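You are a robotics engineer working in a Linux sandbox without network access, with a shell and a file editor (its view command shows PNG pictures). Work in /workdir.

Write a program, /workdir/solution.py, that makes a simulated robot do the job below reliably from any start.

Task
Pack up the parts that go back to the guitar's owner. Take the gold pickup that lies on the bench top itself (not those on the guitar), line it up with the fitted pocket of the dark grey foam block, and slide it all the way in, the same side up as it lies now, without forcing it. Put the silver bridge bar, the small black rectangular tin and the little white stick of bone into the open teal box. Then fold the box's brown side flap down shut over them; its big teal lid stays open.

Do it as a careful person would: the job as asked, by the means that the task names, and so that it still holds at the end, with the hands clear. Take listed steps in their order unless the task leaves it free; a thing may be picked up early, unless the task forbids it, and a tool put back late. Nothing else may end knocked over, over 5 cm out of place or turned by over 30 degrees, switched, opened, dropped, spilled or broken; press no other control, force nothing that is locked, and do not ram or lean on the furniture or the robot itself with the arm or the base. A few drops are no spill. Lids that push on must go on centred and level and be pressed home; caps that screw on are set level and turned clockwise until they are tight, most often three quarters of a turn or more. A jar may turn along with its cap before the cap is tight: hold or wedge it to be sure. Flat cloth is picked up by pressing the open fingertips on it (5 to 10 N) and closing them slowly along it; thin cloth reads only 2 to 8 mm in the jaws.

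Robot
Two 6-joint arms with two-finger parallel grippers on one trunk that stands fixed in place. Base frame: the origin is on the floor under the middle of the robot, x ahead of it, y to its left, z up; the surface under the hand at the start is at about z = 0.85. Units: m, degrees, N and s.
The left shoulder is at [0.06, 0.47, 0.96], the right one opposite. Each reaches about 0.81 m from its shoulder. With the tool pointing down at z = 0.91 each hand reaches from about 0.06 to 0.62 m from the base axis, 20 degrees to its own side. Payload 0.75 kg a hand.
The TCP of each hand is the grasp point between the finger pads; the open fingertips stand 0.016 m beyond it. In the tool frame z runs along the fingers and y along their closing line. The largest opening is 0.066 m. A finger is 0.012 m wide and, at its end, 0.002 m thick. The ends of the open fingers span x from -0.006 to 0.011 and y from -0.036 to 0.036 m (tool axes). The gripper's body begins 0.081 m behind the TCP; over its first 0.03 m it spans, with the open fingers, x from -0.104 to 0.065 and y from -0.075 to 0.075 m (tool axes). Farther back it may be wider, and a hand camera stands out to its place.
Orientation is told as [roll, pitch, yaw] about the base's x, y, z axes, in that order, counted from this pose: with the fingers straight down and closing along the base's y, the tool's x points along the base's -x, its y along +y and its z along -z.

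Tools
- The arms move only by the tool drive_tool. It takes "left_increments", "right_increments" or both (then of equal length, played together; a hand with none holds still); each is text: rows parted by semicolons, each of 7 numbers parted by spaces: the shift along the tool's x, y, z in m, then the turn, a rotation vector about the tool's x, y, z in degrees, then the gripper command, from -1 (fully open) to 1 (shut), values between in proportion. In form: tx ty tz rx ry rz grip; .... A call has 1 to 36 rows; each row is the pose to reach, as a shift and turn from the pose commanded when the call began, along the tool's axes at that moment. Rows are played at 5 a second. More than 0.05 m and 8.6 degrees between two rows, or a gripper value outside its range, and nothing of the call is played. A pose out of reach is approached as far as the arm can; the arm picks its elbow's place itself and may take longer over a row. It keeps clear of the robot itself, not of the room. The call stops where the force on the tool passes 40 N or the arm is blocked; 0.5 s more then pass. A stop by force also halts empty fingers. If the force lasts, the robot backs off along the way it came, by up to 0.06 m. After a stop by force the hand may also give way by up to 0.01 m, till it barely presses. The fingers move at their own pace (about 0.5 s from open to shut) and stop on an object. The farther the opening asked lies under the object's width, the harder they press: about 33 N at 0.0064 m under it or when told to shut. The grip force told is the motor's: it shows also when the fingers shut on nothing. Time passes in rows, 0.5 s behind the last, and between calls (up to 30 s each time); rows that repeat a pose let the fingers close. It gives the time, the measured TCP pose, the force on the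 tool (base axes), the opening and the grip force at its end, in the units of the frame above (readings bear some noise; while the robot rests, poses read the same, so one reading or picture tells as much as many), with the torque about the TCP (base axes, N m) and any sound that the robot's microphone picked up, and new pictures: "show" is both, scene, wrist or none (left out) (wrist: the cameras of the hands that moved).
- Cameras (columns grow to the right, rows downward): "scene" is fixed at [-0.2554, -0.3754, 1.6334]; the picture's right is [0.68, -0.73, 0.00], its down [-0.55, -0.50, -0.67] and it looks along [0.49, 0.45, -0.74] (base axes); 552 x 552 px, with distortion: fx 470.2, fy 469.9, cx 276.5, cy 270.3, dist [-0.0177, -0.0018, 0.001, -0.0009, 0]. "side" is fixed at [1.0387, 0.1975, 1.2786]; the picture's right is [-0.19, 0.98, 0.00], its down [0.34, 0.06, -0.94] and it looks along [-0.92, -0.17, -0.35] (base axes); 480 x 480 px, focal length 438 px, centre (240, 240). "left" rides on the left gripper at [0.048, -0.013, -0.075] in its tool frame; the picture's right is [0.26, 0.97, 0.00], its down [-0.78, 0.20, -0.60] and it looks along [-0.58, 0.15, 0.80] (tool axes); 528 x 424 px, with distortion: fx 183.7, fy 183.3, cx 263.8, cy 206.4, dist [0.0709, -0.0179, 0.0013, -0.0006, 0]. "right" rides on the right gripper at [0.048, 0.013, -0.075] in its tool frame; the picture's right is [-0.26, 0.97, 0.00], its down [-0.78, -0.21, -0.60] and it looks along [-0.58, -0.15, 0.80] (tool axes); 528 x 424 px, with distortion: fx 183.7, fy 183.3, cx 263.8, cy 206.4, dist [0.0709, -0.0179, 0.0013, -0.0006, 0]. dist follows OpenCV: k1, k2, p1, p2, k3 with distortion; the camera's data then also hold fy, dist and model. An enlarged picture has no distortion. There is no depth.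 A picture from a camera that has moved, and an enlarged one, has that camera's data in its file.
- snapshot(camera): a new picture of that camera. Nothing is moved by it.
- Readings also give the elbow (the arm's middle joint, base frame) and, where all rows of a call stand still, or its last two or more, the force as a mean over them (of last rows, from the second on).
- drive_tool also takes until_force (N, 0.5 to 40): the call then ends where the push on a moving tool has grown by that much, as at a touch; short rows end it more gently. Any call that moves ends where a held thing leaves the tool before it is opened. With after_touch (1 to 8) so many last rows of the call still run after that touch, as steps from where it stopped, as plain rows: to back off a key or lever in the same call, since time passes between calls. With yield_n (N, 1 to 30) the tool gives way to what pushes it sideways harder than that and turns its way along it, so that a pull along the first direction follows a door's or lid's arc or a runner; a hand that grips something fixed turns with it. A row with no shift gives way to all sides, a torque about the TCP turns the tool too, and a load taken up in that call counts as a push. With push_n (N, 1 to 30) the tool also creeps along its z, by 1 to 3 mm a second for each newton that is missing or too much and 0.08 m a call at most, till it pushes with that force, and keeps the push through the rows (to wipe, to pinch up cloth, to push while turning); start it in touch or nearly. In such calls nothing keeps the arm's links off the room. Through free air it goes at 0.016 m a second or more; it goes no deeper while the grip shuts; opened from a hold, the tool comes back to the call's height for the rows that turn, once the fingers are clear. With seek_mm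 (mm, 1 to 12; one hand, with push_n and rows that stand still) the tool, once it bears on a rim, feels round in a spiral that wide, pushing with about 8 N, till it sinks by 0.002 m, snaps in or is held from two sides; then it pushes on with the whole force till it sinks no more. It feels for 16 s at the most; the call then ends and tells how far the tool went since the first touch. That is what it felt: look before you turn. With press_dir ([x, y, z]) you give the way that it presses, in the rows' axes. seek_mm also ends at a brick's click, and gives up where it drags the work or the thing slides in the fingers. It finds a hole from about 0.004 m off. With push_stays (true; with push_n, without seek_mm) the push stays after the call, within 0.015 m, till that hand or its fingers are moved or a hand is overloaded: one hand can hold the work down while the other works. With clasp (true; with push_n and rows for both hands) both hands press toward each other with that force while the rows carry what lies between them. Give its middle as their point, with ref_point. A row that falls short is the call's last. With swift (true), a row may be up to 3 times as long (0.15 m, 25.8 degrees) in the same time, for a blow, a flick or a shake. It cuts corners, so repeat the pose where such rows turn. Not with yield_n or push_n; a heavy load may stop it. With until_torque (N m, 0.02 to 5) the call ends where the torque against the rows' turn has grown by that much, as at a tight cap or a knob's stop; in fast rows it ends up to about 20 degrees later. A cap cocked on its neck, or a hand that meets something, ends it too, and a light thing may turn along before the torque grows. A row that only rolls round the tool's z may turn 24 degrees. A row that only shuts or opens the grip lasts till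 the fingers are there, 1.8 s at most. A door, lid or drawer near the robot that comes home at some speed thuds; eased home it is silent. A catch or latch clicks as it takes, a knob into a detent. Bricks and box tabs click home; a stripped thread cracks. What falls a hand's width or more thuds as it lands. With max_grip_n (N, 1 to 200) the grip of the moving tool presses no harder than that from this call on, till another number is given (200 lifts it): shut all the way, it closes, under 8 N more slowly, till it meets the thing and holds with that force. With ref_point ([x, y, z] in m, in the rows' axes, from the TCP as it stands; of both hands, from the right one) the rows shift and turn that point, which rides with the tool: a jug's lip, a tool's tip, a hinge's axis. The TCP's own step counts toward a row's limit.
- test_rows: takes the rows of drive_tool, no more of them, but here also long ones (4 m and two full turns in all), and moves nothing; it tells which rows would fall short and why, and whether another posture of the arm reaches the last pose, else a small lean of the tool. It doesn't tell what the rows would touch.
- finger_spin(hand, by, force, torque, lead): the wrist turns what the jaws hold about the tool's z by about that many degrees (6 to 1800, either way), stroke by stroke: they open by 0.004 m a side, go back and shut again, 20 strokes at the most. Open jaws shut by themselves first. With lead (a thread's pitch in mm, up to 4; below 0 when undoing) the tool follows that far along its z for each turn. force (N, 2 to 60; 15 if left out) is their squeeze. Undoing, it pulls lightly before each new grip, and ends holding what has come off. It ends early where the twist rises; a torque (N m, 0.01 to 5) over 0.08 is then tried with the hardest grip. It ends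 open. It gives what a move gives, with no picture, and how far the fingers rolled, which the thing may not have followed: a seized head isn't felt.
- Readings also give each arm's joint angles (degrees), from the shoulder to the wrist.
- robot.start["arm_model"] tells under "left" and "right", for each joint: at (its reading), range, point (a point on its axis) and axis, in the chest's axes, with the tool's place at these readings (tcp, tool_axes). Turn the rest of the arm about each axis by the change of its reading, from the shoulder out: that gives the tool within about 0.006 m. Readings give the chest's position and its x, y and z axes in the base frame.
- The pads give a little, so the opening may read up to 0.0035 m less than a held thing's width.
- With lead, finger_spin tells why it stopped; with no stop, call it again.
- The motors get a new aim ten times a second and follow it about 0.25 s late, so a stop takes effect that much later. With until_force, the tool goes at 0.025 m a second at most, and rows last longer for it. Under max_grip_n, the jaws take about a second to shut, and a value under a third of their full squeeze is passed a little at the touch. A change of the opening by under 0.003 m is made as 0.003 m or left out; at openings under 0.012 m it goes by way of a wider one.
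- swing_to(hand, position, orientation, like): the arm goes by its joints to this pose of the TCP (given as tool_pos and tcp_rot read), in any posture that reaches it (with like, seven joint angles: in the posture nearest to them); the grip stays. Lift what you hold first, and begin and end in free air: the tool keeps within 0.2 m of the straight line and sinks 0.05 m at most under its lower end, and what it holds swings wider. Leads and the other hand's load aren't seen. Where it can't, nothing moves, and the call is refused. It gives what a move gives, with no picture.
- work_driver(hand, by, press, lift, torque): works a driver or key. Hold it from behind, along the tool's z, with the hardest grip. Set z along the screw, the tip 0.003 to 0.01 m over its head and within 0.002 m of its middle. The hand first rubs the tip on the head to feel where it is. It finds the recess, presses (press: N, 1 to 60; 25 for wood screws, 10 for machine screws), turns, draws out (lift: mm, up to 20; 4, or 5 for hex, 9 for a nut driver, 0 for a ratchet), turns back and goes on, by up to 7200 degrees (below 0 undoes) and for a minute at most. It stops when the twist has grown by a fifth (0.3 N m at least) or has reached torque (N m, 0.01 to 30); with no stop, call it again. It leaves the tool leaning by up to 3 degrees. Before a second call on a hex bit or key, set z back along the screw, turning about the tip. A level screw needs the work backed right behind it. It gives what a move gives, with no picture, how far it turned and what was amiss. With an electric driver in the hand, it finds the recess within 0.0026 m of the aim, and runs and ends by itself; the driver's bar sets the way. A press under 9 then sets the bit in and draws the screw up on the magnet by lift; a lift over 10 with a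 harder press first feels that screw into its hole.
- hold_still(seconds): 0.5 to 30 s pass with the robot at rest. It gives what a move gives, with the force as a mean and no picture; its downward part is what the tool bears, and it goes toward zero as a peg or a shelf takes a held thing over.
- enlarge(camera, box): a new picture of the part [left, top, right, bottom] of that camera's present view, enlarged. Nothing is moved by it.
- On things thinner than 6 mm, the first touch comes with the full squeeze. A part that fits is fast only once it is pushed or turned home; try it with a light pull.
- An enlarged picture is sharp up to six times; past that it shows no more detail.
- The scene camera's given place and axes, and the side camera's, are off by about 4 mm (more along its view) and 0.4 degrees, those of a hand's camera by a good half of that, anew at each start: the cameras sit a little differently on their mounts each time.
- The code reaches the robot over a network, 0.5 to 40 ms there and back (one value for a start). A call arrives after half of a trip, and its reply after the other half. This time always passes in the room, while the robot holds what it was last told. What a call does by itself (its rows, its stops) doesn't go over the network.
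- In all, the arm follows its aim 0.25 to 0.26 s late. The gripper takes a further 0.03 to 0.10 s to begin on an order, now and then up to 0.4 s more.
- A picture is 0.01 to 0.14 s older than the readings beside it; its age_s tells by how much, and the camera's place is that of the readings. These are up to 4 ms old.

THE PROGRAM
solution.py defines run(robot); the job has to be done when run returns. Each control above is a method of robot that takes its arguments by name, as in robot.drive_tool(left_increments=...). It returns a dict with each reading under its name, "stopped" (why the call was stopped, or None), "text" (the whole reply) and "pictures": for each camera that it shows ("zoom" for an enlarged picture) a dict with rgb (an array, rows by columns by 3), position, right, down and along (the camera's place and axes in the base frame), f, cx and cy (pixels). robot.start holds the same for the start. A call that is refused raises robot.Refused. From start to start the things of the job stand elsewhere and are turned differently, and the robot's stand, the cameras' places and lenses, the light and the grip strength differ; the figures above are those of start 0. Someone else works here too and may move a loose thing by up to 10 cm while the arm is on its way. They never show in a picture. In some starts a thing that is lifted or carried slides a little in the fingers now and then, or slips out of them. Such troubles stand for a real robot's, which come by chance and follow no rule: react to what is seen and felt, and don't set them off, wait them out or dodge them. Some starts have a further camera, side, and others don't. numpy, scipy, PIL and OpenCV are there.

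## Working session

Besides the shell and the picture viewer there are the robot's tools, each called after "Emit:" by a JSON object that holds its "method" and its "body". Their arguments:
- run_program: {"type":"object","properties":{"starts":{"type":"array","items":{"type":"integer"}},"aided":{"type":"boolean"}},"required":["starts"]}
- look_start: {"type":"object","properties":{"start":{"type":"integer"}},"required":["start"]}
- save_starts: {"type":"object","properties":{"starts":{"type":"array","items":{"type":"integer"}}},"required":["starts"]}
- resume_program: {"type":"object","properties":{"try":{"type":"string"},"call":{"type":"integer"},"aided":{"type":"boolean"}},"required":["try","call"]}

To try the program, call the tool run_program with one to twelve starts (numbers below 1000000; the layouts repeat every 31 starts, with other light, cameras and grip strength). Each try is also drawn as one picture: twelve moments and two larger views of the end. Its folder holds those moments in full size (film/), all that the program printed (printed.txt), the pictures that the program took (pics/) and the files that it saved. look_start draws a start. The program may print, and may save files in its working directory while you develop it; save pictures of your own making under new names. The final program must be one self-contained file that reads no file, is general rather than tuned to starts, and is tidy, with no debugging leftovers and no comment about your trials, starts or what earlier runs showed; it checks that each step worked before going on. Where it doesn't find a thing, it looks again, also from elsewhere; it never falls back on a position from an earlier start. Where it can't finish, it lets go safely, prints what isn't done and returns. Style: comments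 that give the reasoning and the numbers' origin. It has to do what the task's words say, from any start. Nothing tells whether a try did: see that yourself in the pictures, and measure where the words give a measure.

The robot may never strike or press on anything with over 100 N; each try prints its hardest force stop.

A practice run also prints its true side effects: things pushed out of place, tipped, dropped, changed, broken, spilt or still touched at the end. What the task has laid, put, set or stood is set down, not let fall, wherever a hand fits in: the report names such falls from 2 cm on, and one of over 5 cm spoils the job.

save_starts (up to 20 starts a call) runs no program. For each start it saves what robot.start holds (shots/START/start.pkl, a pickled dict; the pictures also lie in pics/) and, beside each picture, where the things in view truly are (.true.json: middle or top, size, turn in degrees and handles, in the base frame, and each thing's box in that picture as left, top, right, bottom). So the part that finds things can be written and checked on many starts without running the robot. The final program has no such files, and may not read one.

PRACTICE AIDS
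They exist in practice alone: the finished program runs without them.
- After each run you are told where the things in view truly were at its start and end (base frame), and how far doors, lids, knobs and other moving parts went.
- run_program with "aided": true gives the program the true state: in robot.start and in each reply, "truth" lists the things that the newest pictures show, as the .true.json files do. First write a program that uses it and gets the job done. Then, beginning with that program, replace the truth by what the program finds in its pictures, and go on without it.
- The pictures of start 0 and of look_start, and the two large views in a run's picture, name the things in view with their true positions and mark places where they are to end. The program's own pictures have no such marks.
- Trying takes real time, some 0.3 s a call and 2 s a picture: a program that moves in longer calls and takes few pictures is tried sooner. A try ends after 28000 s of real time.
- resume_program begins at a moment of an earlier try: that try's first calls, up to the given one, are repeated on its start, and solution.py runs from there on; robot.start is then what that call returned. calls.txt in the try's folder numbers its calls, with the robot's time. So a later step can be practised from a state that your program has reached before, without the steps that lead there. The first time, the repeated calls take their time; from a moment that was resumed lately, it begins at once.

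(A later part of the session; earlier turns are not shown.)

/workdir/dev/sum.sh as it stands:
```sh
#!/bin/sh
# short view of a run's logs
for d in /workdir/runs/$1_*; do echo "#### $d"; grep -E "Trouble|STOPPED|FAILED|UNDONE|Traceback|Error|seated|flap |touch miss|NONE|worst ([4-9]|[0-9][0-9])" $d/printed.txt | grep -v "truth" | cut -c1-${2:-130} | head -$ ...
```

Emit:
{"method": "run_program", "body": {"starts": [3,4,21,15], "aided": true}}

```text
start 3: the program ran to its end; ended at 308 s after 182 calls; force stops 0; side effects: none; picture: runs/012_start3/film.png
truly, at the start (base frame, m): new neck pickup middle [0.256, 0.257, 0.865], turned 105.0 degrees; foam tray pocket top [0.266, 0.091, 0.854], turned -20.0 degrees; nickel guitar bridge middle [0.302, -0.191, 0.857], turned 62.0 degrees; pickup box top [0.417, -0.07, 0.853], turned -90.0 degrees; pick tin middle [0.44, -0.278, 0.854], turned 76.0 degrees; bone nut blank middle [0.392, -0.338, 0.854], turned 97.0 degrees; box flap middle [0.416, 0.013, 0.932], turned to 126.0 degrees (shut 0.0, open 170.0); foam tray middle [0.266, 0.095, 0.862], turned -20.0 degrees; pickup box middle [0.417, -0.07, 0.878], turned -90.0 degrees; box lid middle [0.519, -0.07, 0.974], turned to 118.2 degrees (shut 0.0, open 175.0); gold control knob middle [0.498, 0.172, 0.857], turned -90.0 degrees; gold control knob middle [0.502, -0.065, 0.857], turned -90.0 degrees; pick tin lid middle [0.441, -0.278, 0.86], turned to -0.0 degrees (shut 0.0, open 120.0); gold control knob middle [0.52, 0.21, 0.857], turned -90.0 degrees; guitar pick middle [0.496, -0.25, 0.851], turned -80.0 degrees; guitar pick middle [0.496, -0.321, 0.851], turned 40.0 degrees
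truly, at the end (base frame, m): new neck pickup middle [0.263, 0.089, 0.869], turned -20.0 degrees; foam tray pocket top [0.263, 0.09, 0.854], turned -20.0 degrees; nickel guitar bridge middle [0.412, -0.043, 0.86], turned 180.0 degrees; pick tin middle [0.437, -0.086, 0.857], turned -90.0 degrees; bone nut blank middle [0.395, -0.083, 0.857], turned 90.0 degrees; box flap middle [0.415, -0.039, 0.907], turned to -0.0 degrees (shut 0.0, open 170.0); felt oil dauber middle [0.51, 0.43, 0.877], turned -55.0 degrees; soldering block middle [0.52, -0.485, 0.859], turned -90.0 degrees; guitar pick middle [0.496, -0.321, 0.851], turned 40.0 degrees; brass wool tip cleaner middle [0.55, -0.67, 0.863], turned -90.0 degrees; gold control knob middle [0.535, 0.28, 0.857], turned -90.0 degrees; gold guitar bridge middle [0.505, 0.745, 0.857], turned -76.0 degrees; guitar pick middle [0.496, -0.25, 0.851], turned -80.0 degrees; guitar pick middle [0.592, -0.379, 0.853], turned 110.0 degrees
truly, parts that move: box flap turns from 0 (shut) to 170 (open) degrees: 126 at the start, -0 to 126.1 on the way, -0 at the end; box lid turns from 0 (shut) to 175 (open) degrees: 118.2 at the start, 118.2 to 118.4 on the way, 118.4 at the end; pick tin lid turns from 0 (shut) to 120 (open) degrees: -0 at the start, -0 to -0 on the way, -0 at the end; neck tone pot shaft turns from 0 (shut) to 300 (open) degrees: 95 at the start, 95 to 95 on the way, 95 at the end; vibrato arm turns from 0 (shut) to 130 (open) degrees: 0 at the start, 0 to 0 on the way, 0 at the end; bridge tone pot shaft turns from 0 (shut) to 300 (open) degrees: 205 at the start, 205 to 205 on the way, 205 at the end
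3, 0.867] 0
   truth moved box [ 2. -3.] yaw 0 None None
   truth moved tin [ 1. -3.] yaw 0 [0.853, 0.861] 0
   truth moved bone [ 2. -2.] yaw 0 [0.853, 0.861] 0
   truth box flap -0.0
  [63] flap 1.5 -0.0 box err [-1.9  1.9  0. ] yaw 1.3
== park [] t 299.7 cpu 40
UNDONE [] {'pu': ([0.854, 0.884], 0), 'box flap': -0.0, 'box lid': 118.4, 'pick tin lid': -0.0} t 308.1

start 4: the program ran to its end; ended at 328 s after 192 calls; force stops 0; side effects: none; picture: runs/012_start4/film.png
truly, at the start (base frame, m): new neck pickup middle [0.248, 0.404, 0.865], turned 49.0 degrees; foam tray pocket top [0.288, 0.283, 0.854], turned -86.0 degrees; nickel guitar bridge middle [0.287, -0.323, 0.857], turned -124.0 degrees; pickup box top [0.37, 0.044, 0.853], turned 43.0 degrees; pick tin middle [0.409, -0.212, 0.854], turned -113.0 degrees; bone nut blank middle [0.397, -0.266, 0.854], turned -157.0 degrees; box flap middle [0.31, -0.013, 0.932], turned to 126.0 degrees (shut 0.0, open 170.0); box lid middle [0.3, 0.119, 0.974], turned to 118.2 degrees (shut 0.0, open 175.0); pickup box middle [0.37, 0.044, 0.878], turned 43.0 degrees; pick tin lid middle [0.408, -0.212, 0.86], turned to -0.0 degrees (shut 0.0, open 120.0); foam tray middle [0.291, 0.284, 0.862], turned -86.0 degrees; gold control knob middle [0.502, -0.015, 0.857], turned -90.0 degrees; guitar pick middle [0.496, -0.2, 0.851], turned -80.0 degrees; gold control knob middle [0.498, 0.222, 0.857], turned -90.0 degrees; guitar pick middle [0.496, -0.271, 0.851], turned 40.0 degrees; gold control knob middle [0.52, 0.26, 0.857], turned -90.0 degrees
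truly, at the end (base frame, m): new neck pickup middle [0.291, 0.283, 0.869], turned -86.0 degrees; foam tray pocket top [0.29, 0.284, 0.854], turned -86.0 degrees; nickel guitar bridge middle [0.406, 0.075, 0.86], turned 134.0 degrees; pickup box top [0.376, 0.052, 0.853], turned 44.0 degrees; pick tin middle [0.393, 0.042, 0.857], turned -137.0 degrees; bone nut blank middle [0.348, 0.066, 0.857], turned -166.0 degrees; box flap middle [0.351, 0.028, 0.907], turned to -0.0 degrees (shut 0.0, open 170.0); foam tray middle [0.294, 0.285, 0.862], turned -86.0 degrees; felt oil dauber middle [0.51, 0.48, 0.877], turned -55.0 degrees; soldering block middle [0.52, -0.435, 0.859], turned -90.0 degrees; felt polishing block middle [0.525, 0.565, 0.864], turned -114.0 degrees; box lid middle [0.305, 0.127, 0.973], turned to 118.7 degrees (shut 0.0, open 175.0); brass wool tip cleaner middle [0.55, -0.62, 0.863], turned -90.0 degrees; oil pad tin middle [0.53, 0.66, 0.856], turned -90.0 degrees; gold control knob middle [0.535, 0.33, 0.857], turned -90.0 degrees; guitar pick middle [0.496, -0.271, 0.851], turned 40.0 degrees
truly, parts that move: box flap turns from 0 (shut) to 170 (open) degrees: 126 at the start, -0 to 126.1 on the way, -0 at the end; box lid turns from 0 (shut) to 175 (open) degrees: 118.2 at the start, 118.2 to 118.7 on the way, 118.7 at the end; pick tin lid turns from 0 (shut) to 120 (open) degrees: -0 at the start, -0 to -0 on the way, -0 at the end; neck tone pot shaft turns from 0 (shut) to 300 (open) degrees: 95 at the start, 95 to 95 on the way, 95 at the end; vibrato arm turns from 0 (shut) to 130 (open) degrees: 0 at the start, 0 to 0 on the way, 0 at the end
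 [0.853, 0.867] 0
   truth moved box [4. 6.] yaw 1 None None
   truth moved tin [4. 7.] yaw 0 [0.853, 0.861] 0
   truth moved bone [4. 7.] yaw 0 [0.853, 0.861] 0
   truth box flap -0.0
  [68] flap 3.5 -0.0 box err [ 6.7 -1.8  0. ] yaw 0.0
== park [] t 319.8 cpu 59
UNDONE [] {'pu': ([0.854, 0.884], 0), 'box flap': -0.0, 'box lid': 118.7, 'pick tin lid': -0.0} t 327.8

start 21: the program ran to its end; ended at 314 s after 198 calls; force stops 0; side effects: none; picture: runs/012_start21/film.png
truly, at the start (base frame, m): new neck pickup middle [0.319, 0.411, 0.865], turned 90.0 degrees; foam tray pocket top [0.369, 0.184, 0.854], turned 147.0 degrees; nickel guitar bridge middle [0.355, -0.065, 0.857], turned -125.0 degrees; pickup box top [0.467, -0.02, 0.853], turned -90.0 degrees; pick tin middle [0.449, -0.316, 0.854], turned 23.0 degrees; bone nut blank middle [0.392, -0.23, 0.854], turned 108.0 degrees; box flap middle [0.466, 0.063, 0.932], turned to 126.0 degrees (shut 0.0, open 170.0); foam tray middle [0.368, 0.18, 0.862], turned 147.0 degrees; pickup box middle [0.467, -0.02, 0.878], turned -90.0 degrees; gold control knob middle [0.548, 0.222, 0.857], turned -90.0 degrees; box lid middle [0.569, -0.02, 0.974], turned to 118.2 degrees (shut 0.0, open 175.0); pick tin lid middle [0.449, -0.317, 0.86], turned to -0.0 degrees (shut 0.0, open 120.0); gold control knob middle [0.57, 0.26, 0.857], turned -90.0 degrees; gold control knob middle [0.552, -0.015, 0.857], turned -90.0 degrees; guitar pick middle [0.546, -0.2, 0.851], turned -80.0 degrees; gold control knob middle [0.585, 0.33, 0.857], turned -90.0 degrees
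truly, at the end (base frame, m): new neck pickup middle [0.367, 0.186, 0.869], turned 146.0 degrees; foam tray pocket top [0.367, 0.186, 0.854], turned 147.0 degrees; nickel guitar bridge middle [0.454, 0.017, 0.86], turned 180.0 degrees; pick tin middle [0.496, -0.034, 0.857], turned 91.0 degrees; bone nut blank middle [0.455, -0.032, 0.857], turned 92.0 degrees; box flap middle [0.467, 0.014, 0.907], turned to -0.0 degrees (shut 0.0, open 170.0); felt oil dauber middle [0.56, 0.48, 0.877], turned -55.0 degrees; soldering block middle [0.57, -0.435, 0.859], turned -90.0 degrees; felt polishing block middle [0.575, 0.565, 0.864], turned -114.0 degrees; foam tray middle [0.366, 0.182, 0.862], turned 147.0 degrees; brass wool tip cleaner middle [0.6, -0.62, 0.863], turned -90.0 degrees; gold control knob middle [0.585, 0.33, 0.857], turned -90.0 degrees
truly, parts that move: box flap turns from 0 (shut) to 170 (open) degrees: 126 at the start, -0 to 126 on the way, -0 at the end; box lid turns from 0 (shut) to 175 (open) degrees: 118.2 at the start, 118.2 to 118.3 on the way, 118.3 at the end; pick tin lid turns from 0 (shut) to 120 (open) degrees: -0 at the start, -0 to -0 on the way, -0 at the end; bridge tone pot shaft turns from 0 (shut) to 300 (open) degrees: 205 at the start, 205 to 205 on the way, 205 at the end; neck tone pot shaft turns from 0 (shut) to 300 (open) degrees: 95 at the start, 95 to 95 on the way, 95 at the end; vibrato arm turns from 0 (shut) to 130 (open) degrees: 0 at the start, 0 to 0 on the way, 0 at the end
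spot box 0.83 d[ 0.1 -1.2  1.6] err [-6.8 -5.1  1.6] yaw -0.8
  contact move miss [ -1.9   0.1 -10. ] F [20.1, -24.9, 10.8]
Trouble: the left hand cannot reach.
   truth box flap -0.0
  [69] flap 1.2 -0.0 box err [-6.4 -6.1  0. ] yaw -0.6
== park [] t 305.6 cpu 41
UNDONE [] {'pu': ([0.854, 0.884], 0), 'box flap': -0.0, 'box lid': 118.3, 'pick tin lid': -0.0} t 313.7

start 15: the program ran to its end; ended at 329 s after 192 calls; force stops 0; side effects: none; picture: runs/012_start15/film.png
truly, at the start (base frame, m): new neck pickup middle [0.298, 0.31, 0.865], turned -74.0 degrees; foam tray pocket top [0.384, 0.157, 0.854], turned 66.0 degrees; nickel guitar bridge middle [0.344, -0.308, 0.857], turned -141.0 degrees; pickup box top [0.311, -0.153, 0.853], turned -144.0 degrees; pick tin middle [0.427, -0.367, 0.854], turned -163.0 degrees; bone nut blank middle [0.389, -0.443, 0.854], turned -148.0 degrees; box flap middle [0.377, -0.104, 0.932], turned to 126.0 degrees (shut 0.0, open 170.0); box lid middle [0.371, -0.236, 0.974], turned to 118.2 degrees (shut 0.0, open 175.0); foam tray middle [0.38, 0.158, 0.862], turned 66.0 degrees; pickup box middle [0.311, -0.153, 0.878], turned -144.0 degrees; gold control knob middle [0.498, 0.122, 0.857], turned -90.0 degrees; pick tin lid middle [0.427, -0.366, 0.86], turned to -0.0 degrees (shut 0.0, open 120.0); gold control knob middle [0.52, 0.16, 0.857], turned -90.0 degrees; gold control knob middle [0.502, -0.115, 0.857], turned -90.0 degrees; guitar pick middle [0.496, -0.3, 0.851], turned -80.0 degrees; guitar pick middle [0.496, -0.371, 0.851], turned 40.0 degrees
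truly, at the end (base frame, m): new neck pickup middle [0.383, 0.16, 0.869], turned -115.0 degrees; foam tray pocket top [0.382, 0.16, 0.854], turned 66.0 degrees; nickel guitar bridge middle [0.334, -0.132, 0.86], turned 127.0 degrees; pickup box top [0.311, -0.153, 0.853], turned -144.0 degrees; pick tin middle [0.314, -0.175, 0.857], turned -142.0 degrees; bone nut blank middle [0.289, -0.144, 0.857], turned -143.0 degrees; box flap middle [0.338, -0.132, 0.907], turned to -0.0 degrees (shut 0.0, open 170.0); box lid middle [0.372, -0.235, 0.974], turned to 118.3 degrees (shut 0.0, open 175.0); felt polishing block middle [0.525, 0.465, 0.864], turned -114.0 degrees; felt oil dauber middle [0.51, 0.38, 0.877], turned -55.0 degrees; soldering block middle [0.52, -0.535, 0.859], turned -90.0 degrees; guitar pick middle [0.496, -0.371, 0.851], turned 40.0 degrees; guitar pick middle [0.496, -0.3, 0.851], turned -80.0 degrees; pick tin lid middle [0.313, -0.175, 0.863], turned to -0.0 degrees (shut 0.0, open 120.0); pickup box middle [0.311, -0.153, 0.878], turned -144.0 degrees; guitar pick middle [0.592, -0.429, 0.853], turned 110.0 degrees
truly, parts that move: box flap turns from 0 (shut) to 170 (open) degrees: 126 at the start, -0 to 126 on the way, -0 at the end; box lid turns from 0 (shut) to 175 (open) degrees: 118.2 at the start, 118.2 to 118.3 on the way, 118.3 at the end; pick tin lid turns from 0 (shut) to 120 (open) degrees: -0 at the start, -0 to -0 on the way, -0 at the end; neck tone pot shaft turns from 0 (shut) to 300 (open) degrees: 95 at the start, 95 to 95 on the way, 95 at the end; meter key slides from 0 (shut) to 2 (open) mm: -0 at the start, -0 to -0 on the way, -0 at the end; vibrato arm turns from 0 (shut) to 130 (open) degrees: 0 at the start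, 0 to 0 on the way, 0 at the end
.3 -2.   0. ] yaw 0.3
  grip 0.0
  [63] t309 r spot box 1.00 d[2.2 3.2 1.1] err [-6.1  1.1  1.1] yaw 0.7
  contact move miss [-1.6  0.3 -8. ] F [5.9, 5.4, 20.0]
   truth box flap -0.0
  [64] flap -1.8 -0.0 box err [-7.8 -1.7  0. ] yaw 0.8
== park [] t 322.9 cpu 48
UNDONE [] {'pu': ([0.854, 0.884], 0), 'box flap': -0.0, 'box lid': 118.3, 'pick tin lid': -0.0} t 328.7
```

```bash
cd /workdir; dev/sum.sh 012; grep -h "load\|contact move" runs/012_start{3,21}/printed.txt | cut -c1-150
```

```text
#### /workdir/runs/012_start15
  touch miss [0.1 0.8 0.5] F [2.7, -1.4, 7.0]
  touch miss [-0.1 -0.   0.3] F [1.7, 0.3, 6.2]
  [27] seated True 0.81 h 2.2 ([0.854, 0.884], 0)
  calib [-0.2 -1.2  1.8  2.2 -1.1  2.9 -0.3 -0.9] worst 4.4
  calib [-0.2 -1.2  1.8  2.2 -1.1  2.9 -0.3 -0.9] worst 4.4
  calib [-0.2 -1.2  1.8  2.2 -1.1  3.1 -0.3 -1.3] worst 4.4
  calib [-0.2 -1.3  2.1  2.1 -1.2  2.7  0.1 -1.5] worst 4.4
  calib [-0.2 -1.3  2.1  2.1 -1.2  2.7  0.1 -1.5] worst 4.4
  calib [-0.2 -1.4  2.2  2.  -1.3  2.6  0.2 -2. ] worst 4.6
  calib [-0.1 -1.2  2.1  1.9 -1.2  2.4  0.  -1.7] worst 5.6
  touch miss [0.1 0.3 0.1] F [1.8, -0.9, 7.5]
   STOPPED stopped in row 6 (right hand): the held thing left the tool; the commanded pose is now the measured one
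Trouble: the right arm was stopped (stopped in row 6 (right hand): the held thing left the tool; the commanded pose is now the mea
  touch miss [0.5 1.2 1.6] F [-1.6, -1.9, 6.6]
  touch miss [-0.2 -0.4  0.4] F [1.9, 2.7, 6.3]
  touch miss [0.6 0.7 0.3] F [3.9, 1.0, 5.8]
  touch miss [-0.9  0.   0. ] F [1.1, 3.8, 6.1]
  touch miss [-0.3 -0.2  0.3] F [3.2, 1.8, 6.3]
  touch miss [-0.7 -0.  -0.5] F [2.3, 0.3, 9.4]
== fold_flap [] t 300.5 cpu 46
  [62] flap 126.6 126.0 box err [-8.3 -2.   0. ] yaw 0.3
  [64] flap -1.8 -0.0 box err [-7.8 -1.7  0. ] yaw 0.8
UNDONE [] {'pu': ([0.854, 0.884], 0), 'box flap': -0.0, 'box lid': 118.3, 'pick tin lid': -0.0} t 328.7
#### /workdir/runs/012_start21
  touch miss [-0.4  0.5 -0.8] F [2.0, -1.1, 7.0]
   STOPPED stopped in row 8 (left hand): the held thing left the tool; the commanded pose is now the measured one
Trouble: the left arm was stopped (stopped in row 8 (left hand): the held thing left the tool; the commanded pose is now the measu
  [22] seated False 0.08 h 8.5 ([0.85, 0.879], 0)
  [23] t80 l spot pickup NONE
  touch miss [-0.3 -0.  -0.6] F [3.7, -0.6, 8.0]
  touch miss [ 0.6 -0.3  0.6] F [2.2, -0.6, 5.1]
  [34] seated True 0.75 h 3.9 ([0.854, 0.884], 0)
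  calib [-0.3 -0.6  0.1  4.2  0.8  4.2  1.   0.2] worst 4.8
  calib [-0.3 -0.6  0.   4.1  0.8  4.2  1.   0.2] worst 4.9
  calib [-0.3 -0.6  0.   4.1  0.8  4.2  1.   0.2] worst 4.9
  calib [-0.2 -0.3 -0.2  4.1  0.8  4.   0.6  0.2] worst 4.8
  calib [-0.2 -0.2 -0.3  4.1  0.8  4.   0.5  0.2] worst 4.9
  calib [-0.2 -0.2 -0.3  4.1  0.8  4.   0.5  0.2] worst 4.9
  calib [-0.2 -0.1 -0.3  4.1  0.8  4.   0.4  0.2] worst 4.9
  calib [-0.2 -0.1 -0.3  4.1  0.8  4.   0.3  0.2] worst 4.9
  touch miss [-0.2 -0.6 -0.9] F [-3.4, -6.4, 3.6]
  touch miss [-0.4 -1.1 -1. ] F [8.1, 11.4, -2.7]
  touch miss [-0.1 -0.3 -0.6] F [1.7, 0.2, 7.1]
  touch miss [-0.4  0.1  0.2] F [1.6, 3.7, 4.5]
  touch miss [-0.6  0.2  0.1] F [5.6, 3.3, 9.7]
  touch miss [ 0.8 -1.  -0.4] F [-0.8, -1.4, 4.5]
== fold_flap [] t 267.5 cpu 38
  [66] flap 124.4 126.0 box err [-9.2 10.5  0. ] yaw 1.0
  [67] flap 126.9 126.0 box err [-6.9 -3.9  0. ] yaw -1.2
Trouble: the left hand cannot reach.
  [69] flap 1.2 -0.0 box err [-6.4 -6.1  0. ] yaw -0.6
UNDONE [] {'pu': ([0.854, 0.884], 0), 'box flap': -0.0, 'box lid': 118.3, 'pick tin lid': -0.0} t 313.7
#### /workdir/runs/012_start3
  touch miss [ 0.2  0.2 -0.9] F [3.2, -1.2, 7.5]
  touch miss [0.8 0.1 1.6] F [6.4, -14.6, -0.8]
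  [27] seated True 0.88 h 4.9 ([0.854, 0.884], 0)
  [34] t135 r spot bridge NONE
  calib [-0.1 -0.4  0.1  1.6 -0.1 -4.6  0.7 -0.4] worst 4.9
  calib [-0.2 -0.4  0.1  1.6 -0.1 -4.6  0.7 -0.4] worst 4.9
  calib [-0.2 -0.4  0.1  1.6 -0.1 -4.6  0.7 -0.4] worst 4.9
  calib [-0.2 -0.3  0.1  1.6 -0.2 -4.6  0.8 -0.4] worst 4.9
  calib [-0.2 -0.3  0.1  1.6 -0.2 -4.6  0.8 -0.4] worst 4.9
  calib [-0.2 -0.3  0.   1.6 -0.2 -4.6  0.7 -0.5] worst 4.9
  calib [-0.2 -0.1 -0.1  1.5 -0.2 -4.7  0.5 -0.5] worst 4.9
  touch miss [-0.  -0.3 -0.4] F [0.5, 1.0, 5.9]
  touch miss [-0.4 -0.7 -1.5] F [-12.6, -14.6, 1.6]
  touch miss [ 1.3 -0.4  0.3] F [-0.4, -0.8, 5.4]
  touch miss [-0.1  0.9  2. ] F [7.4, 9.0, 10.4]
  touch miss [-0.5 -0.9 -0.6] F [0.9, 1.0, 5.1]
  touch miss [0.9 0.3 0.6] F [1.4, 1.3, 4.7]
== fold_flap [] t 259.5 cpu 37
  [60] flap 127.1 126.1 box err [-2.5  2.2  0. ] yaw 0.8
  [61] flap 126.5 126.1 box err [-1.9  2.7  0. ] yaw 0.7
  [63] flap 1.5 -0.0 box err [-1.9  1.9  0. ] yaw 1.3
UNDONE [] {'pu': ([0.854, 0.884], 0), 'box flap': -0.0, 'box lid': 118.4, 'pick tin lid': -0.0} t 308.1
#### /workdir/runs/012_start4
  touch miss [-0.5 -0.3  0.3] F [1.6, -1.9, 8.3]
  touch miss [-0.6  0.8 -0.2] F [3.4, -0.9, 6.1]
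  [27] seated True 0.76 h 3.6 ([0.854, 0.884], 0)
  touch miss [0.3 0.4 1. ] F [0.7, 0.6, 6.7]
  touch miss [-0.6 -1.2 -2.8] F [17.1, 24.1, 10.1]
  [48] t205 r spot tin NONE
Trouble: the tin is not where it was.
  [49] t208 r spot tin NONE
  [50] t211 r spot tin NONE
  touch miss [-0.  -0.6 -1.1] F [1.2, 2.5, 5.6]
  [55] t240 r spot box NONE
  touch miss [-1.6 -1.8 -3.7] F [-14.8, -23.8, -3.4]
  touch miss [ 1.   0.3 -0.8] F [-0.9, -0.6, 5.6]
  touch miss [-0.  -0.7 -2.8] F [-15.2, -20.3, 1.9]
== fold_flap [] t 296.9 cpu 57
  [66] flap 125.2 126.1 box err [ 5.  -3.6  0. ] yaw 0.7
  [68] flap 3.5 -0.0 box err [ 6.7 -1.8  0. ] yaw 0.0
UNDONE [] {'pu': ([0.854, 0.884], 0), 'box flap': -0.0, 'box lid': 118.7, 'pick tin lid': -0.0} t 327.8
  [20] load 0.80 hold [ 0.  -0.2 -7.3] [  1.1   0.4 179.9] in foam [-68.2 152.3  34.2] [  1.    0.2 125. ] ([0.885, 0.915], 0)
  [22] load 0.86 hold [ 0.3 -0.2 -8.9] [  0.7   0.7 179.8] in foam [ 1.8  4.  52.1] [ 9.8 -5.2 -0.1] ([0.895, 0.939], 11)
  [24] load 0.84 hold [ 0.2 -0.2 -8.8] [  0.6   0.7 179.8] in foam [ 1.3  1.5 37.1] [10.  -5.5 -0.2] ([0.879, 0.924], 11)
  contact move miss [ 0.5 -1.   4.9] F [7.6, -17.1, -1.6]
  [25] load 0.66 hold [ 0.2 -0.1 -8.7] [  0.4   0.9 179.7] in foam [-2.8 -2.3 16.1] [ 0.1  0.5 -0.1] ([0.866, 0.896], 1)
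  contact move miss [ -1.7   2.2 -10.6] F [10.1, -14.9, 18.3]
  [20] load 0.93 hold [-0.2 -0.1 -6.4] [   0.5   -0.1 -179.9] in foam [ 169.1 -159.5   34.3] [  0.8  -0.1 -56.8] ([0.884, 0.914], 1)
  [27] load 0.87 hold [ 0.  -0.1 -5.6] [  0.2   0.6 179.9] in foam [  73.3 -102.9   34. ] [  0.5   0.1 -40.2] ([0.883, 0.913], 1)
  [29] load 0.89 hold [-0.  -0.1 -5.4] [ -0.    0.5 179.9] in foam [ 0.9  0.8 52.7] [ 9.4  5.1 -0.4] ([0.896, 0.937], 10)
  [31] load 0.88 hold [-0.  -0.  -5.4] [ -0.    0.5 179.9] in foam [-1.4  2.7 36.5] [10.2  5.4  0. ] ([0.879, 0.921], 11)
  contact move miss [-0.4  0.1 -0.7] F [-11.8, 12.5, -2.8]
  [32] load 0.94 hold [ 0.1  0.  -5.6] [ -0.1   0.8 179.9] in foam [ 2.5 -1.9 16.8] [-0.2  0.1  0.2] ([0.866, 0.896], 1)
  contact move miss [ -1.9   0.1 -10. ] F [20.1, -24.9, 10.8]
```

View /workdir/runs/012_start21/film.png

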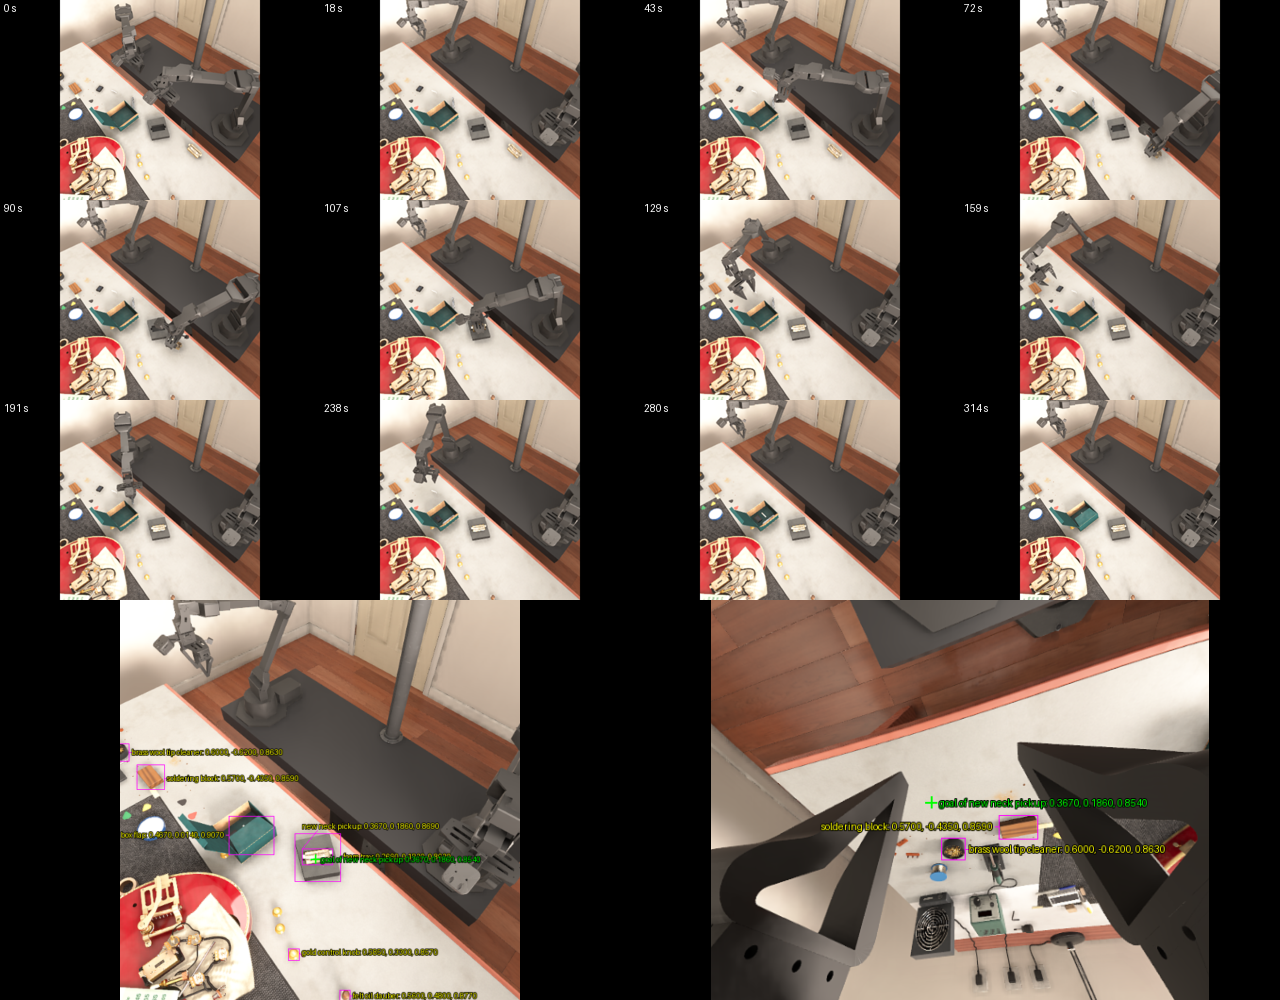

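```bash
cd /workdir && wc -l src/*.py && cat src/h_job.py
```

```text
   68 src/a_head.py
  196 src/b_arm.py
  241 src/c_view.py
  147 src/d_things.py
  205 src/e_hand.py
  150 src/f_plan.py
  178 src/g_eyes.py
  349 src/h_job.py
 1534 total


# ----------------------------------------------------------------------------
# The job
# ----------------------------------------------------------------------------

# Views for calibration: share of the usual distance, and outward lean, sideways lean and spin in degrees.
STUDY_VIEWS = [(1.35, 0, 0, 0), (0.9, -10, 22, 60), (0.9, -10, -22, -70), (0.8, 25, 0, -20),
               (1.1, 10, 15, -40), (1.1, 10, -15, 40), (1.25, 0, 0, 90)]
TRIES = 10
SHUT = 4 * DEG  # the flap's angle is measured to about 1 degree


class Job:
    def __init__(self, robot):
        self.cameras = [Camera(robot, name) for name in ("scene", "side") if name in robot.start["pictures"]]
        self.things = make_things(bench_edge(self.cameras[0].plain))
        self.box, self.foam, self.pickup, *self.parts = self.things
        self.left, self.right = (Hand(robot, side, self.things) for side in ("left", "right"))
        self.hand = self.left  # only one hand is over the work at a time

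    # ---- Getting ready

    def rest_posture(self, hand):
        """Drawn in before its own shoulder, above the box's lid and out of the other's way."""
        return hand.joints_for(shift(0.25, 1.05 * hand.shoulder[1], TABLE + 0.25) @ DOWN)

    def park(self):
        hand = self.hand
        if hand.load:
            self.put_back()
        hand.travel(self.rest_posture(hand))
        hand.set_opening(WIDE_OPEN)

    def use(self, hand):
        if hand is not self.hand:
            self.park()
            self.hand = hand
        if not hand.calibrated:
            self.study(self.foam if hand is self.left else self.box, 4)
        return hand

    def wake(self):
        """Rise clear of the lid, whose place is not known yet, and find the cameras' true seats."""
        for self.hand in (self.right, self.left):
            hand = self.hand
            hand.follow([next(hand.exits(hand.q, TABLE + 0.27))[1], self.rest_posture(hand)])
            fingers = hand.sight_fingers()
            if fingers.support > ENOUGH:
                hand.mount = inverse(fingers.pose) @ hand.mount

    def survey(self):
        """A first idea of where the things lie; each is looked at closely before it is touched."""
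        for thing in self.things:
            for camera in self.cameras:
                if thing.pose is None:
                    thing.pose = sweep(thing, self.things, thing.zone, camera=camera)
        if self.box.pose is None:  # nothing low may be approached before the tall lid is found
            self.locate(self.box)

    def study(self, thing, count):
        """Look at a thing from several sides. That the looks must agree calibrates the arm there."""
        hand, looks = self.hand, []
        if thing.pose is None:
            self.locate(thing)
        anchor = thing.pose[:2, 3]
        for share, *angles in STUDY_VIEWS:
            hand.travel(hand.vantage(thing.marks(), share * thing.distance, *angles, ignore=[thing]))
            look = as_look(hand, thing, spot(hand, thing, 0.08) or self.locate(thing))
            for looks in (looks + [look], [look]):  # it may have been moved, or a look was wrong
                hand.studies[thing] = anchor, looks
                offset, pose, worst = hand.calibrate()
                if worst < 6:
                    break
            hand.offset, thing.pose = offset, pose
            if len(looks) == count:
                hand.calibrated, thing.seen_by = True, hand
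                return
        del hand.studies[thing]
        raise Trouble(f"the {hand.side} hand's looks at the {thing.name} do not agree")

    def prepare(self, hand, thing, count):
        """The arm's errors change across the bench, so it is calibrated wherever it is to work."""
        self.use(hand)
        if thing not in hand.studies:
            self.study(thing, count)

    # ---- Looking

    def scan(self, thing, point, distance):
        """Search the bench around the point with the hand's camera."""
        try:
            posture = self.hand.vantage(np.array([[*point[:2], TABLE + 0.01]]), distance, ignore=[thing])
        except Trouble:
            return None
        self.hand.travel(posture)
        return sweep(thing, self.things, around(point, 0.55 * distance), hand=self.hand)

    def guesses(self, thing):
        """Places where the thing may be: where it was, then wherever a camera finds its like."""
        last = thing.pose
        yield last
        if last is not None:  # it is moved by 10 cm at the most, and seldom bounces farther
            yield self.scan(thing, last[:3, 3], 0.25)
        zone = thing.zone + [(0, 0.04), (-0.08, 0.08)]
        for camera in self.cameras:
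            yield sweep(thing, self.things, zone, camera=camera)
        points = np.transpose(grid(zone[0].mean() + np.array([-0.08, 0.08]),
                                   np.linspace(*zone[1] + (0.08, -0.08), 4), [TABLE]))
        if thing is not self.box and self.box.pose is not None:  # in it, and under its lid and flap
            sides = np.array([(0, 0, 0), (1, 0, 0), (-1, 0, 0), (0, 1, 0), (0, -1, 0)])
            points = np.vstack([points, carry(self.box.pose, 0.09 * sides)])
        middle = zone.mean(1) if last is None else last[:2, 3]
        for point in sorted(points, key=lambda point: np.linalg.norm(point[:2] - middle)):
            yield self.scan(thing, point, 0.2 if thing.small else 0.26)

    def inspect(self, thing, radius):
        """Go and look closely at the thing's supposed place. Returns the sighting or None."""
        try:
            posture = self.hand.vantage(thing.marks(), thing.distance, ignore=[thing])
        except Trouble:
            return None
        self.hand.travel(posture)
        return spot(self.hand, thing, radius)

    def locate(self, thing):
        """A fresh, close sighting of the thing."""
        hand, last = self.hand, thing.pose
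        fit = last is not None and hand.faces(thing) and spot(hand, thing)
        if fit:
            return fit
        for guess in self.guesses(thing):
            if guess is not None:
                thing.pose, thing.seen_by = guess, None
                fit = self.inspect(thing, 0.05)
                if fit:
                    return fit
                thing.pose = last
        thing.pose = None if thing.small else last
        raise Trouble(f"the {thing.name} is not to be seen")

    def check_stayed(self, thing, planned):
        """A look on the way: someone may have moved the thing since the plan was made."""
        hand, posture = self.hand, self.hand.q
        seen = spot(hand, thing)
        stepped_back = not seen and thing is self.box  # from close above, the fingers may hide its rim
        if not (self.inspect(thing, 0.1) if stepped_back else seen):
            if hand.load:  # nothing is carried about on a search
                self.put_back()
            self.locate(thing)
            raise Trouble(f"the {thing.name} had to be looked for")
        if apart(thing, thing.pose, planned) > 12 * MM:
            raise Trouble(f"the {thing.name} is not where it was")
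        if stepped_back:
            hand.travel(posture)

    def in_box(self, part):
        return part.pose is not None and over(self.box, part.pose[None, :3, 3])[0]

    # ---- Taking and letting go

    def take(self, thing, onward=None):
        hand, planned = self.hand, thing.pose
        grasp, width = plan_grasp(hand, thing, onward)
        hand.set_opening(width + FINGER_ROOM)
        hand.travel(hand.joints_for(planned @ grasp @ shift(z=-HOVER[0])))
        for height in HOVER[2:4]:
            if not spot(hand, thing) or apart(thing, thing.pose, planned) > 12 * MM:
                raise Trouble(f"the {thing.name} is not where it was")
            hand.go_straight([thing.pose @ grasp @ shift(z=-height)])
        hand.settle(hand.joints_for(thing.pose @ grasp @ shift(z=-HOVER[3])))
        if hand.touch_down(hand.joints_for(thing.pose @ grasp)) > 5 * MM:
            raise Trouble(f"the fingers landed on something at the {thing.name}")
        hand.set_opening(0)
        thing.handled = True
        if not max(width - 5 * MM, MM) < hand.width < width + 4 * MM:  # the pads give by up to 3.5 mm
            raise Trouble(f"the fingers missed the {thing.name}")
        hand.load, hand.hold, hand.origin = thing, inverse(grasp), thing.pose @ grasp
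        thing.pose, thing.fallen = None, False
        hand.go_straight(hand.origin @ shift(z=-np.array([0.015, LIFT])))

    def let_go(self, floor):
        """Open the fingers a little; the load stays below them, on a floor of that height."""
        hand = self.hand
        hand.set_opening(min(max(hand.width + RELEASE + 2 * MM, 13 * MM), WIDE_OPEN))
        hand.load.pose, hand.load.seen_by = level(hand.pose @ hand.hold, floor), None
        hand.load = None

    def put_back(self):
        """Set the load down where it was taken."""
        hand = self.hand
        above = hand.origin @ shift(z=-LIFT)
        floor = (hand.origin @ hand.hold)[2, 3]
        hand.travel(hand.joints_for(above))
        hand.touch_down(hand.joints_for(hand.origin))
        self.let_go(floor)
        hand.go_straight([above])

    # ---- The steps

    def seat_pickup(self):
        hand, foam, pickup = self.use(self.left), self.foam, self.pickup

        def onward(hold):
            try:
                return plan_seating(hand, foam, hold)[1]
            except Trouble:
                return np.inf

        if not hand.load:
            if pickup.handled and is_seated(hand, pickup, self.locate(foam).pose):
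                return
            self.locate(pickup)
            self.take(pickup, onward)
        try:
            sight_load(hand)
            way, _ = plan_seating(hand, foam, hand.hold)
        except Trouble:  # it has slid too far in the fingers: take it afresh
            self.put_back()
            raise
        planned = foam.pose
        hand.travel(hand.joints_for(planned @ way[0] @ inverse(hand.hold)))
        for step in way[1:3]:  # the camera sees pocket and pickup together, so its own errors cancel
            self.check_stayed(foam, planned)
            sight_load(hand)
            tool = foam.pose @ step @ inverse(hand.hold)
            hand.go_straight([tool], 0.005)
            hand.settle(hand.joints_for(tool))
        tools = foam.pose @ way @ inverse(hand.hold)
        hand.go_straight(tools[3:-1], 0.002, free=False)
        hand.touch_down(hand.joints_for(tools[-1]))
        if height_in_pocket(sight_load(hand), foam.pose) > (FOAM_TOP - 2.5) * MM:
            raise Trouble("the pickup has not entered the pocket")
        self.let_go(TABLE + POCKET_FLOOR * MM)
        hand.go_straight([shift(z=0.05) @ hand.pose])
        if not is_seated(hand, pickup, self.locate(foam).pose):
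            raise Trouble("the pickup has not slid all the way in")

    def pack(self, part):
        hand, box = self.use(self.right), self.box
        if hand.load not in (None, part):
            self.put_back()
        if not hand.load:
            self.locate(part)
            if self.in_box(part) and not part.fallen:
                return
            part.fallen = False  # what fell into the box gets one try at being laid down properly
            self.take(part)
        path, planned = plan_placing(hand, box), box.pose
        hand.travel(hand.joints_for(planned @ path[0]))
        self.check_stayed(box, planned)
        hand.go_straight(box.pose @ path[:-1])
        if hand.touch_down(hand.joints_for(box.pose @ path[-1])) > 12 * MM:
            raise Trouble(f"the {part.name} has not reached the box's floor")
        self.let_go(TABLE + BOX_FLOOR * MM)
        hand.go_straight(box.pose @ path[-2::-1])
        hand.set_opening(hand.opening + 0.015)
        self.locate(part)
        if not self.in_box(part):
            raise Trouble(f"the {part.name} is not in the box")

    def look_at_flap(self):
        """Its angle, seen from a slant across the hinge, where the height of its edge shows."""
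        hand, box = self.hand, self.box
        hand.set_opening(WIDE_OPEN)
        for slant in (20, -20, 0):
            across = (hand.heading(box.pose[:3, 3]).T @ box.pose)[:2, 0]
            hand.travel(hand.vantage(box.marks(), 0.14, *slant * across * np.sign(across[0]), ignore=[box]))
            angle = flap_angle(hand, box)
            if angle is not None:
                return angle
        self.locate(box)
        raise Trouble("the flap cannot be made out")

    def fold_flap(self):
        box, angle = self.box, self.look_at_flap()
        if angle < SHUT:
            return
        hand, path = plan_folding((self.hand, self.left if self.hand is self.right else self.right), box, angle)
        if hand is not self.hand:
            self.use(hand)
            self.look_at_flap()
        planned = box.pose
        hand.set_opening(0)
        hand.travel(hand.joints_for(planned @ path[0]))
        self.check_stayed(box, planned)
        hand.go_straight(box.pose @ path[:3])
        hand.go_straight(box.pose @ path[3:], 0.006, free=False)
        hand.play([hand.command] * 4)  # a moment for the fold to set
        hand.go_straight([shift(z=0.04) @ hand.pose])
        box.shape, box.solids = box_shape(0), box_solids(0)
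        if self.look_at_flap() > SHUT:
            raise Trouble("the flap is not shut")

    # ---- Trying again

    def recover(self):
        """After trouble: note a lost load, and draw back from whatever is near."""
        hand = self.hand
        if hand.load:
            hand.set_opening(0)
            if hand.width < 2 * MM:
                hand.load.fallen = True
                self.let_go(TABLE)
        elif hand.opening == 0 and hand.width > MM:  # shut on something that it should not hold
            hand.set_opening(min(hand.width + FINGER_ROOM, WIDE_OPEN))
        depth = TABLE + 0.085 - hand.pose[2, 3]
        if depth > 0:
            q = hand.joints_for(np.array([hand.pose @ shift(z=-depth), shift(z=depth) @ hand.pose]))
            hand.follow([max(q, key=lambda q: hand.clearance(q[None]) + min(hand.spare(q), 0))], 0.012)
        if not hand.load and hand.clearance(hand.q[None], WIDE_OPEN) > 0:
            hand.set_opening(WIDE_OPEN)  # out of the camera's way

    def persist(self, step, *arguments, tries=TRIES):
        """Repeat a step till it works. Each step starts from what it finds."""
        for attempt in range(tries + 1):
            try:
                if attempt:
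                    self.recover()
                if attempt < tries:
                    step(*arguments)
                    return True
            except Trouble as trouble:
                print(f"Trouble: {trouble}.")
        return False

    def run(self):
        """Returns what is not done."""
        self.persist(self.wake)
        self.persist(self.survey, tries=2)
        self.persist(self.prepare, self.left, self.box, 2, tries=2)
        self.persist(self.prepare, self.left, self.pickup, 3, tries=2)
        undone = [] if self.persist(self.seat_pickup) else ["the pickup is not seated in the foam"]
        for part in self.parts:  # all three are seen closely first, so that taking one does not knock another
            self.persist(self.prepare, self.right, part, 3, tries=2)
        # The second round looks at each part once more before the flap hides it.
        packed = {part: self.persist(self.pack, part, tries=tries) for tries in (TRIES, 2) for part in self.parts}
        undone += [f"the {part.name} is not seen in the box" for part in self.parts if not packed[part]]
        left_out = self.hand.load or any(part.pose is not None and not self.in_box(part) for part in self.parts)
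        if left_out or not self.persist(self.fold_flap):
            undone.append("the flap is not shut")
        if not self.persist(self.park, tries=3):
            undone.append("the hand is not clear")
        return undone


def run(robot):
    undone = Job(robot).run()
    print("Not done: " + "; ".join(undone) + "." if undone else "Done.")
```

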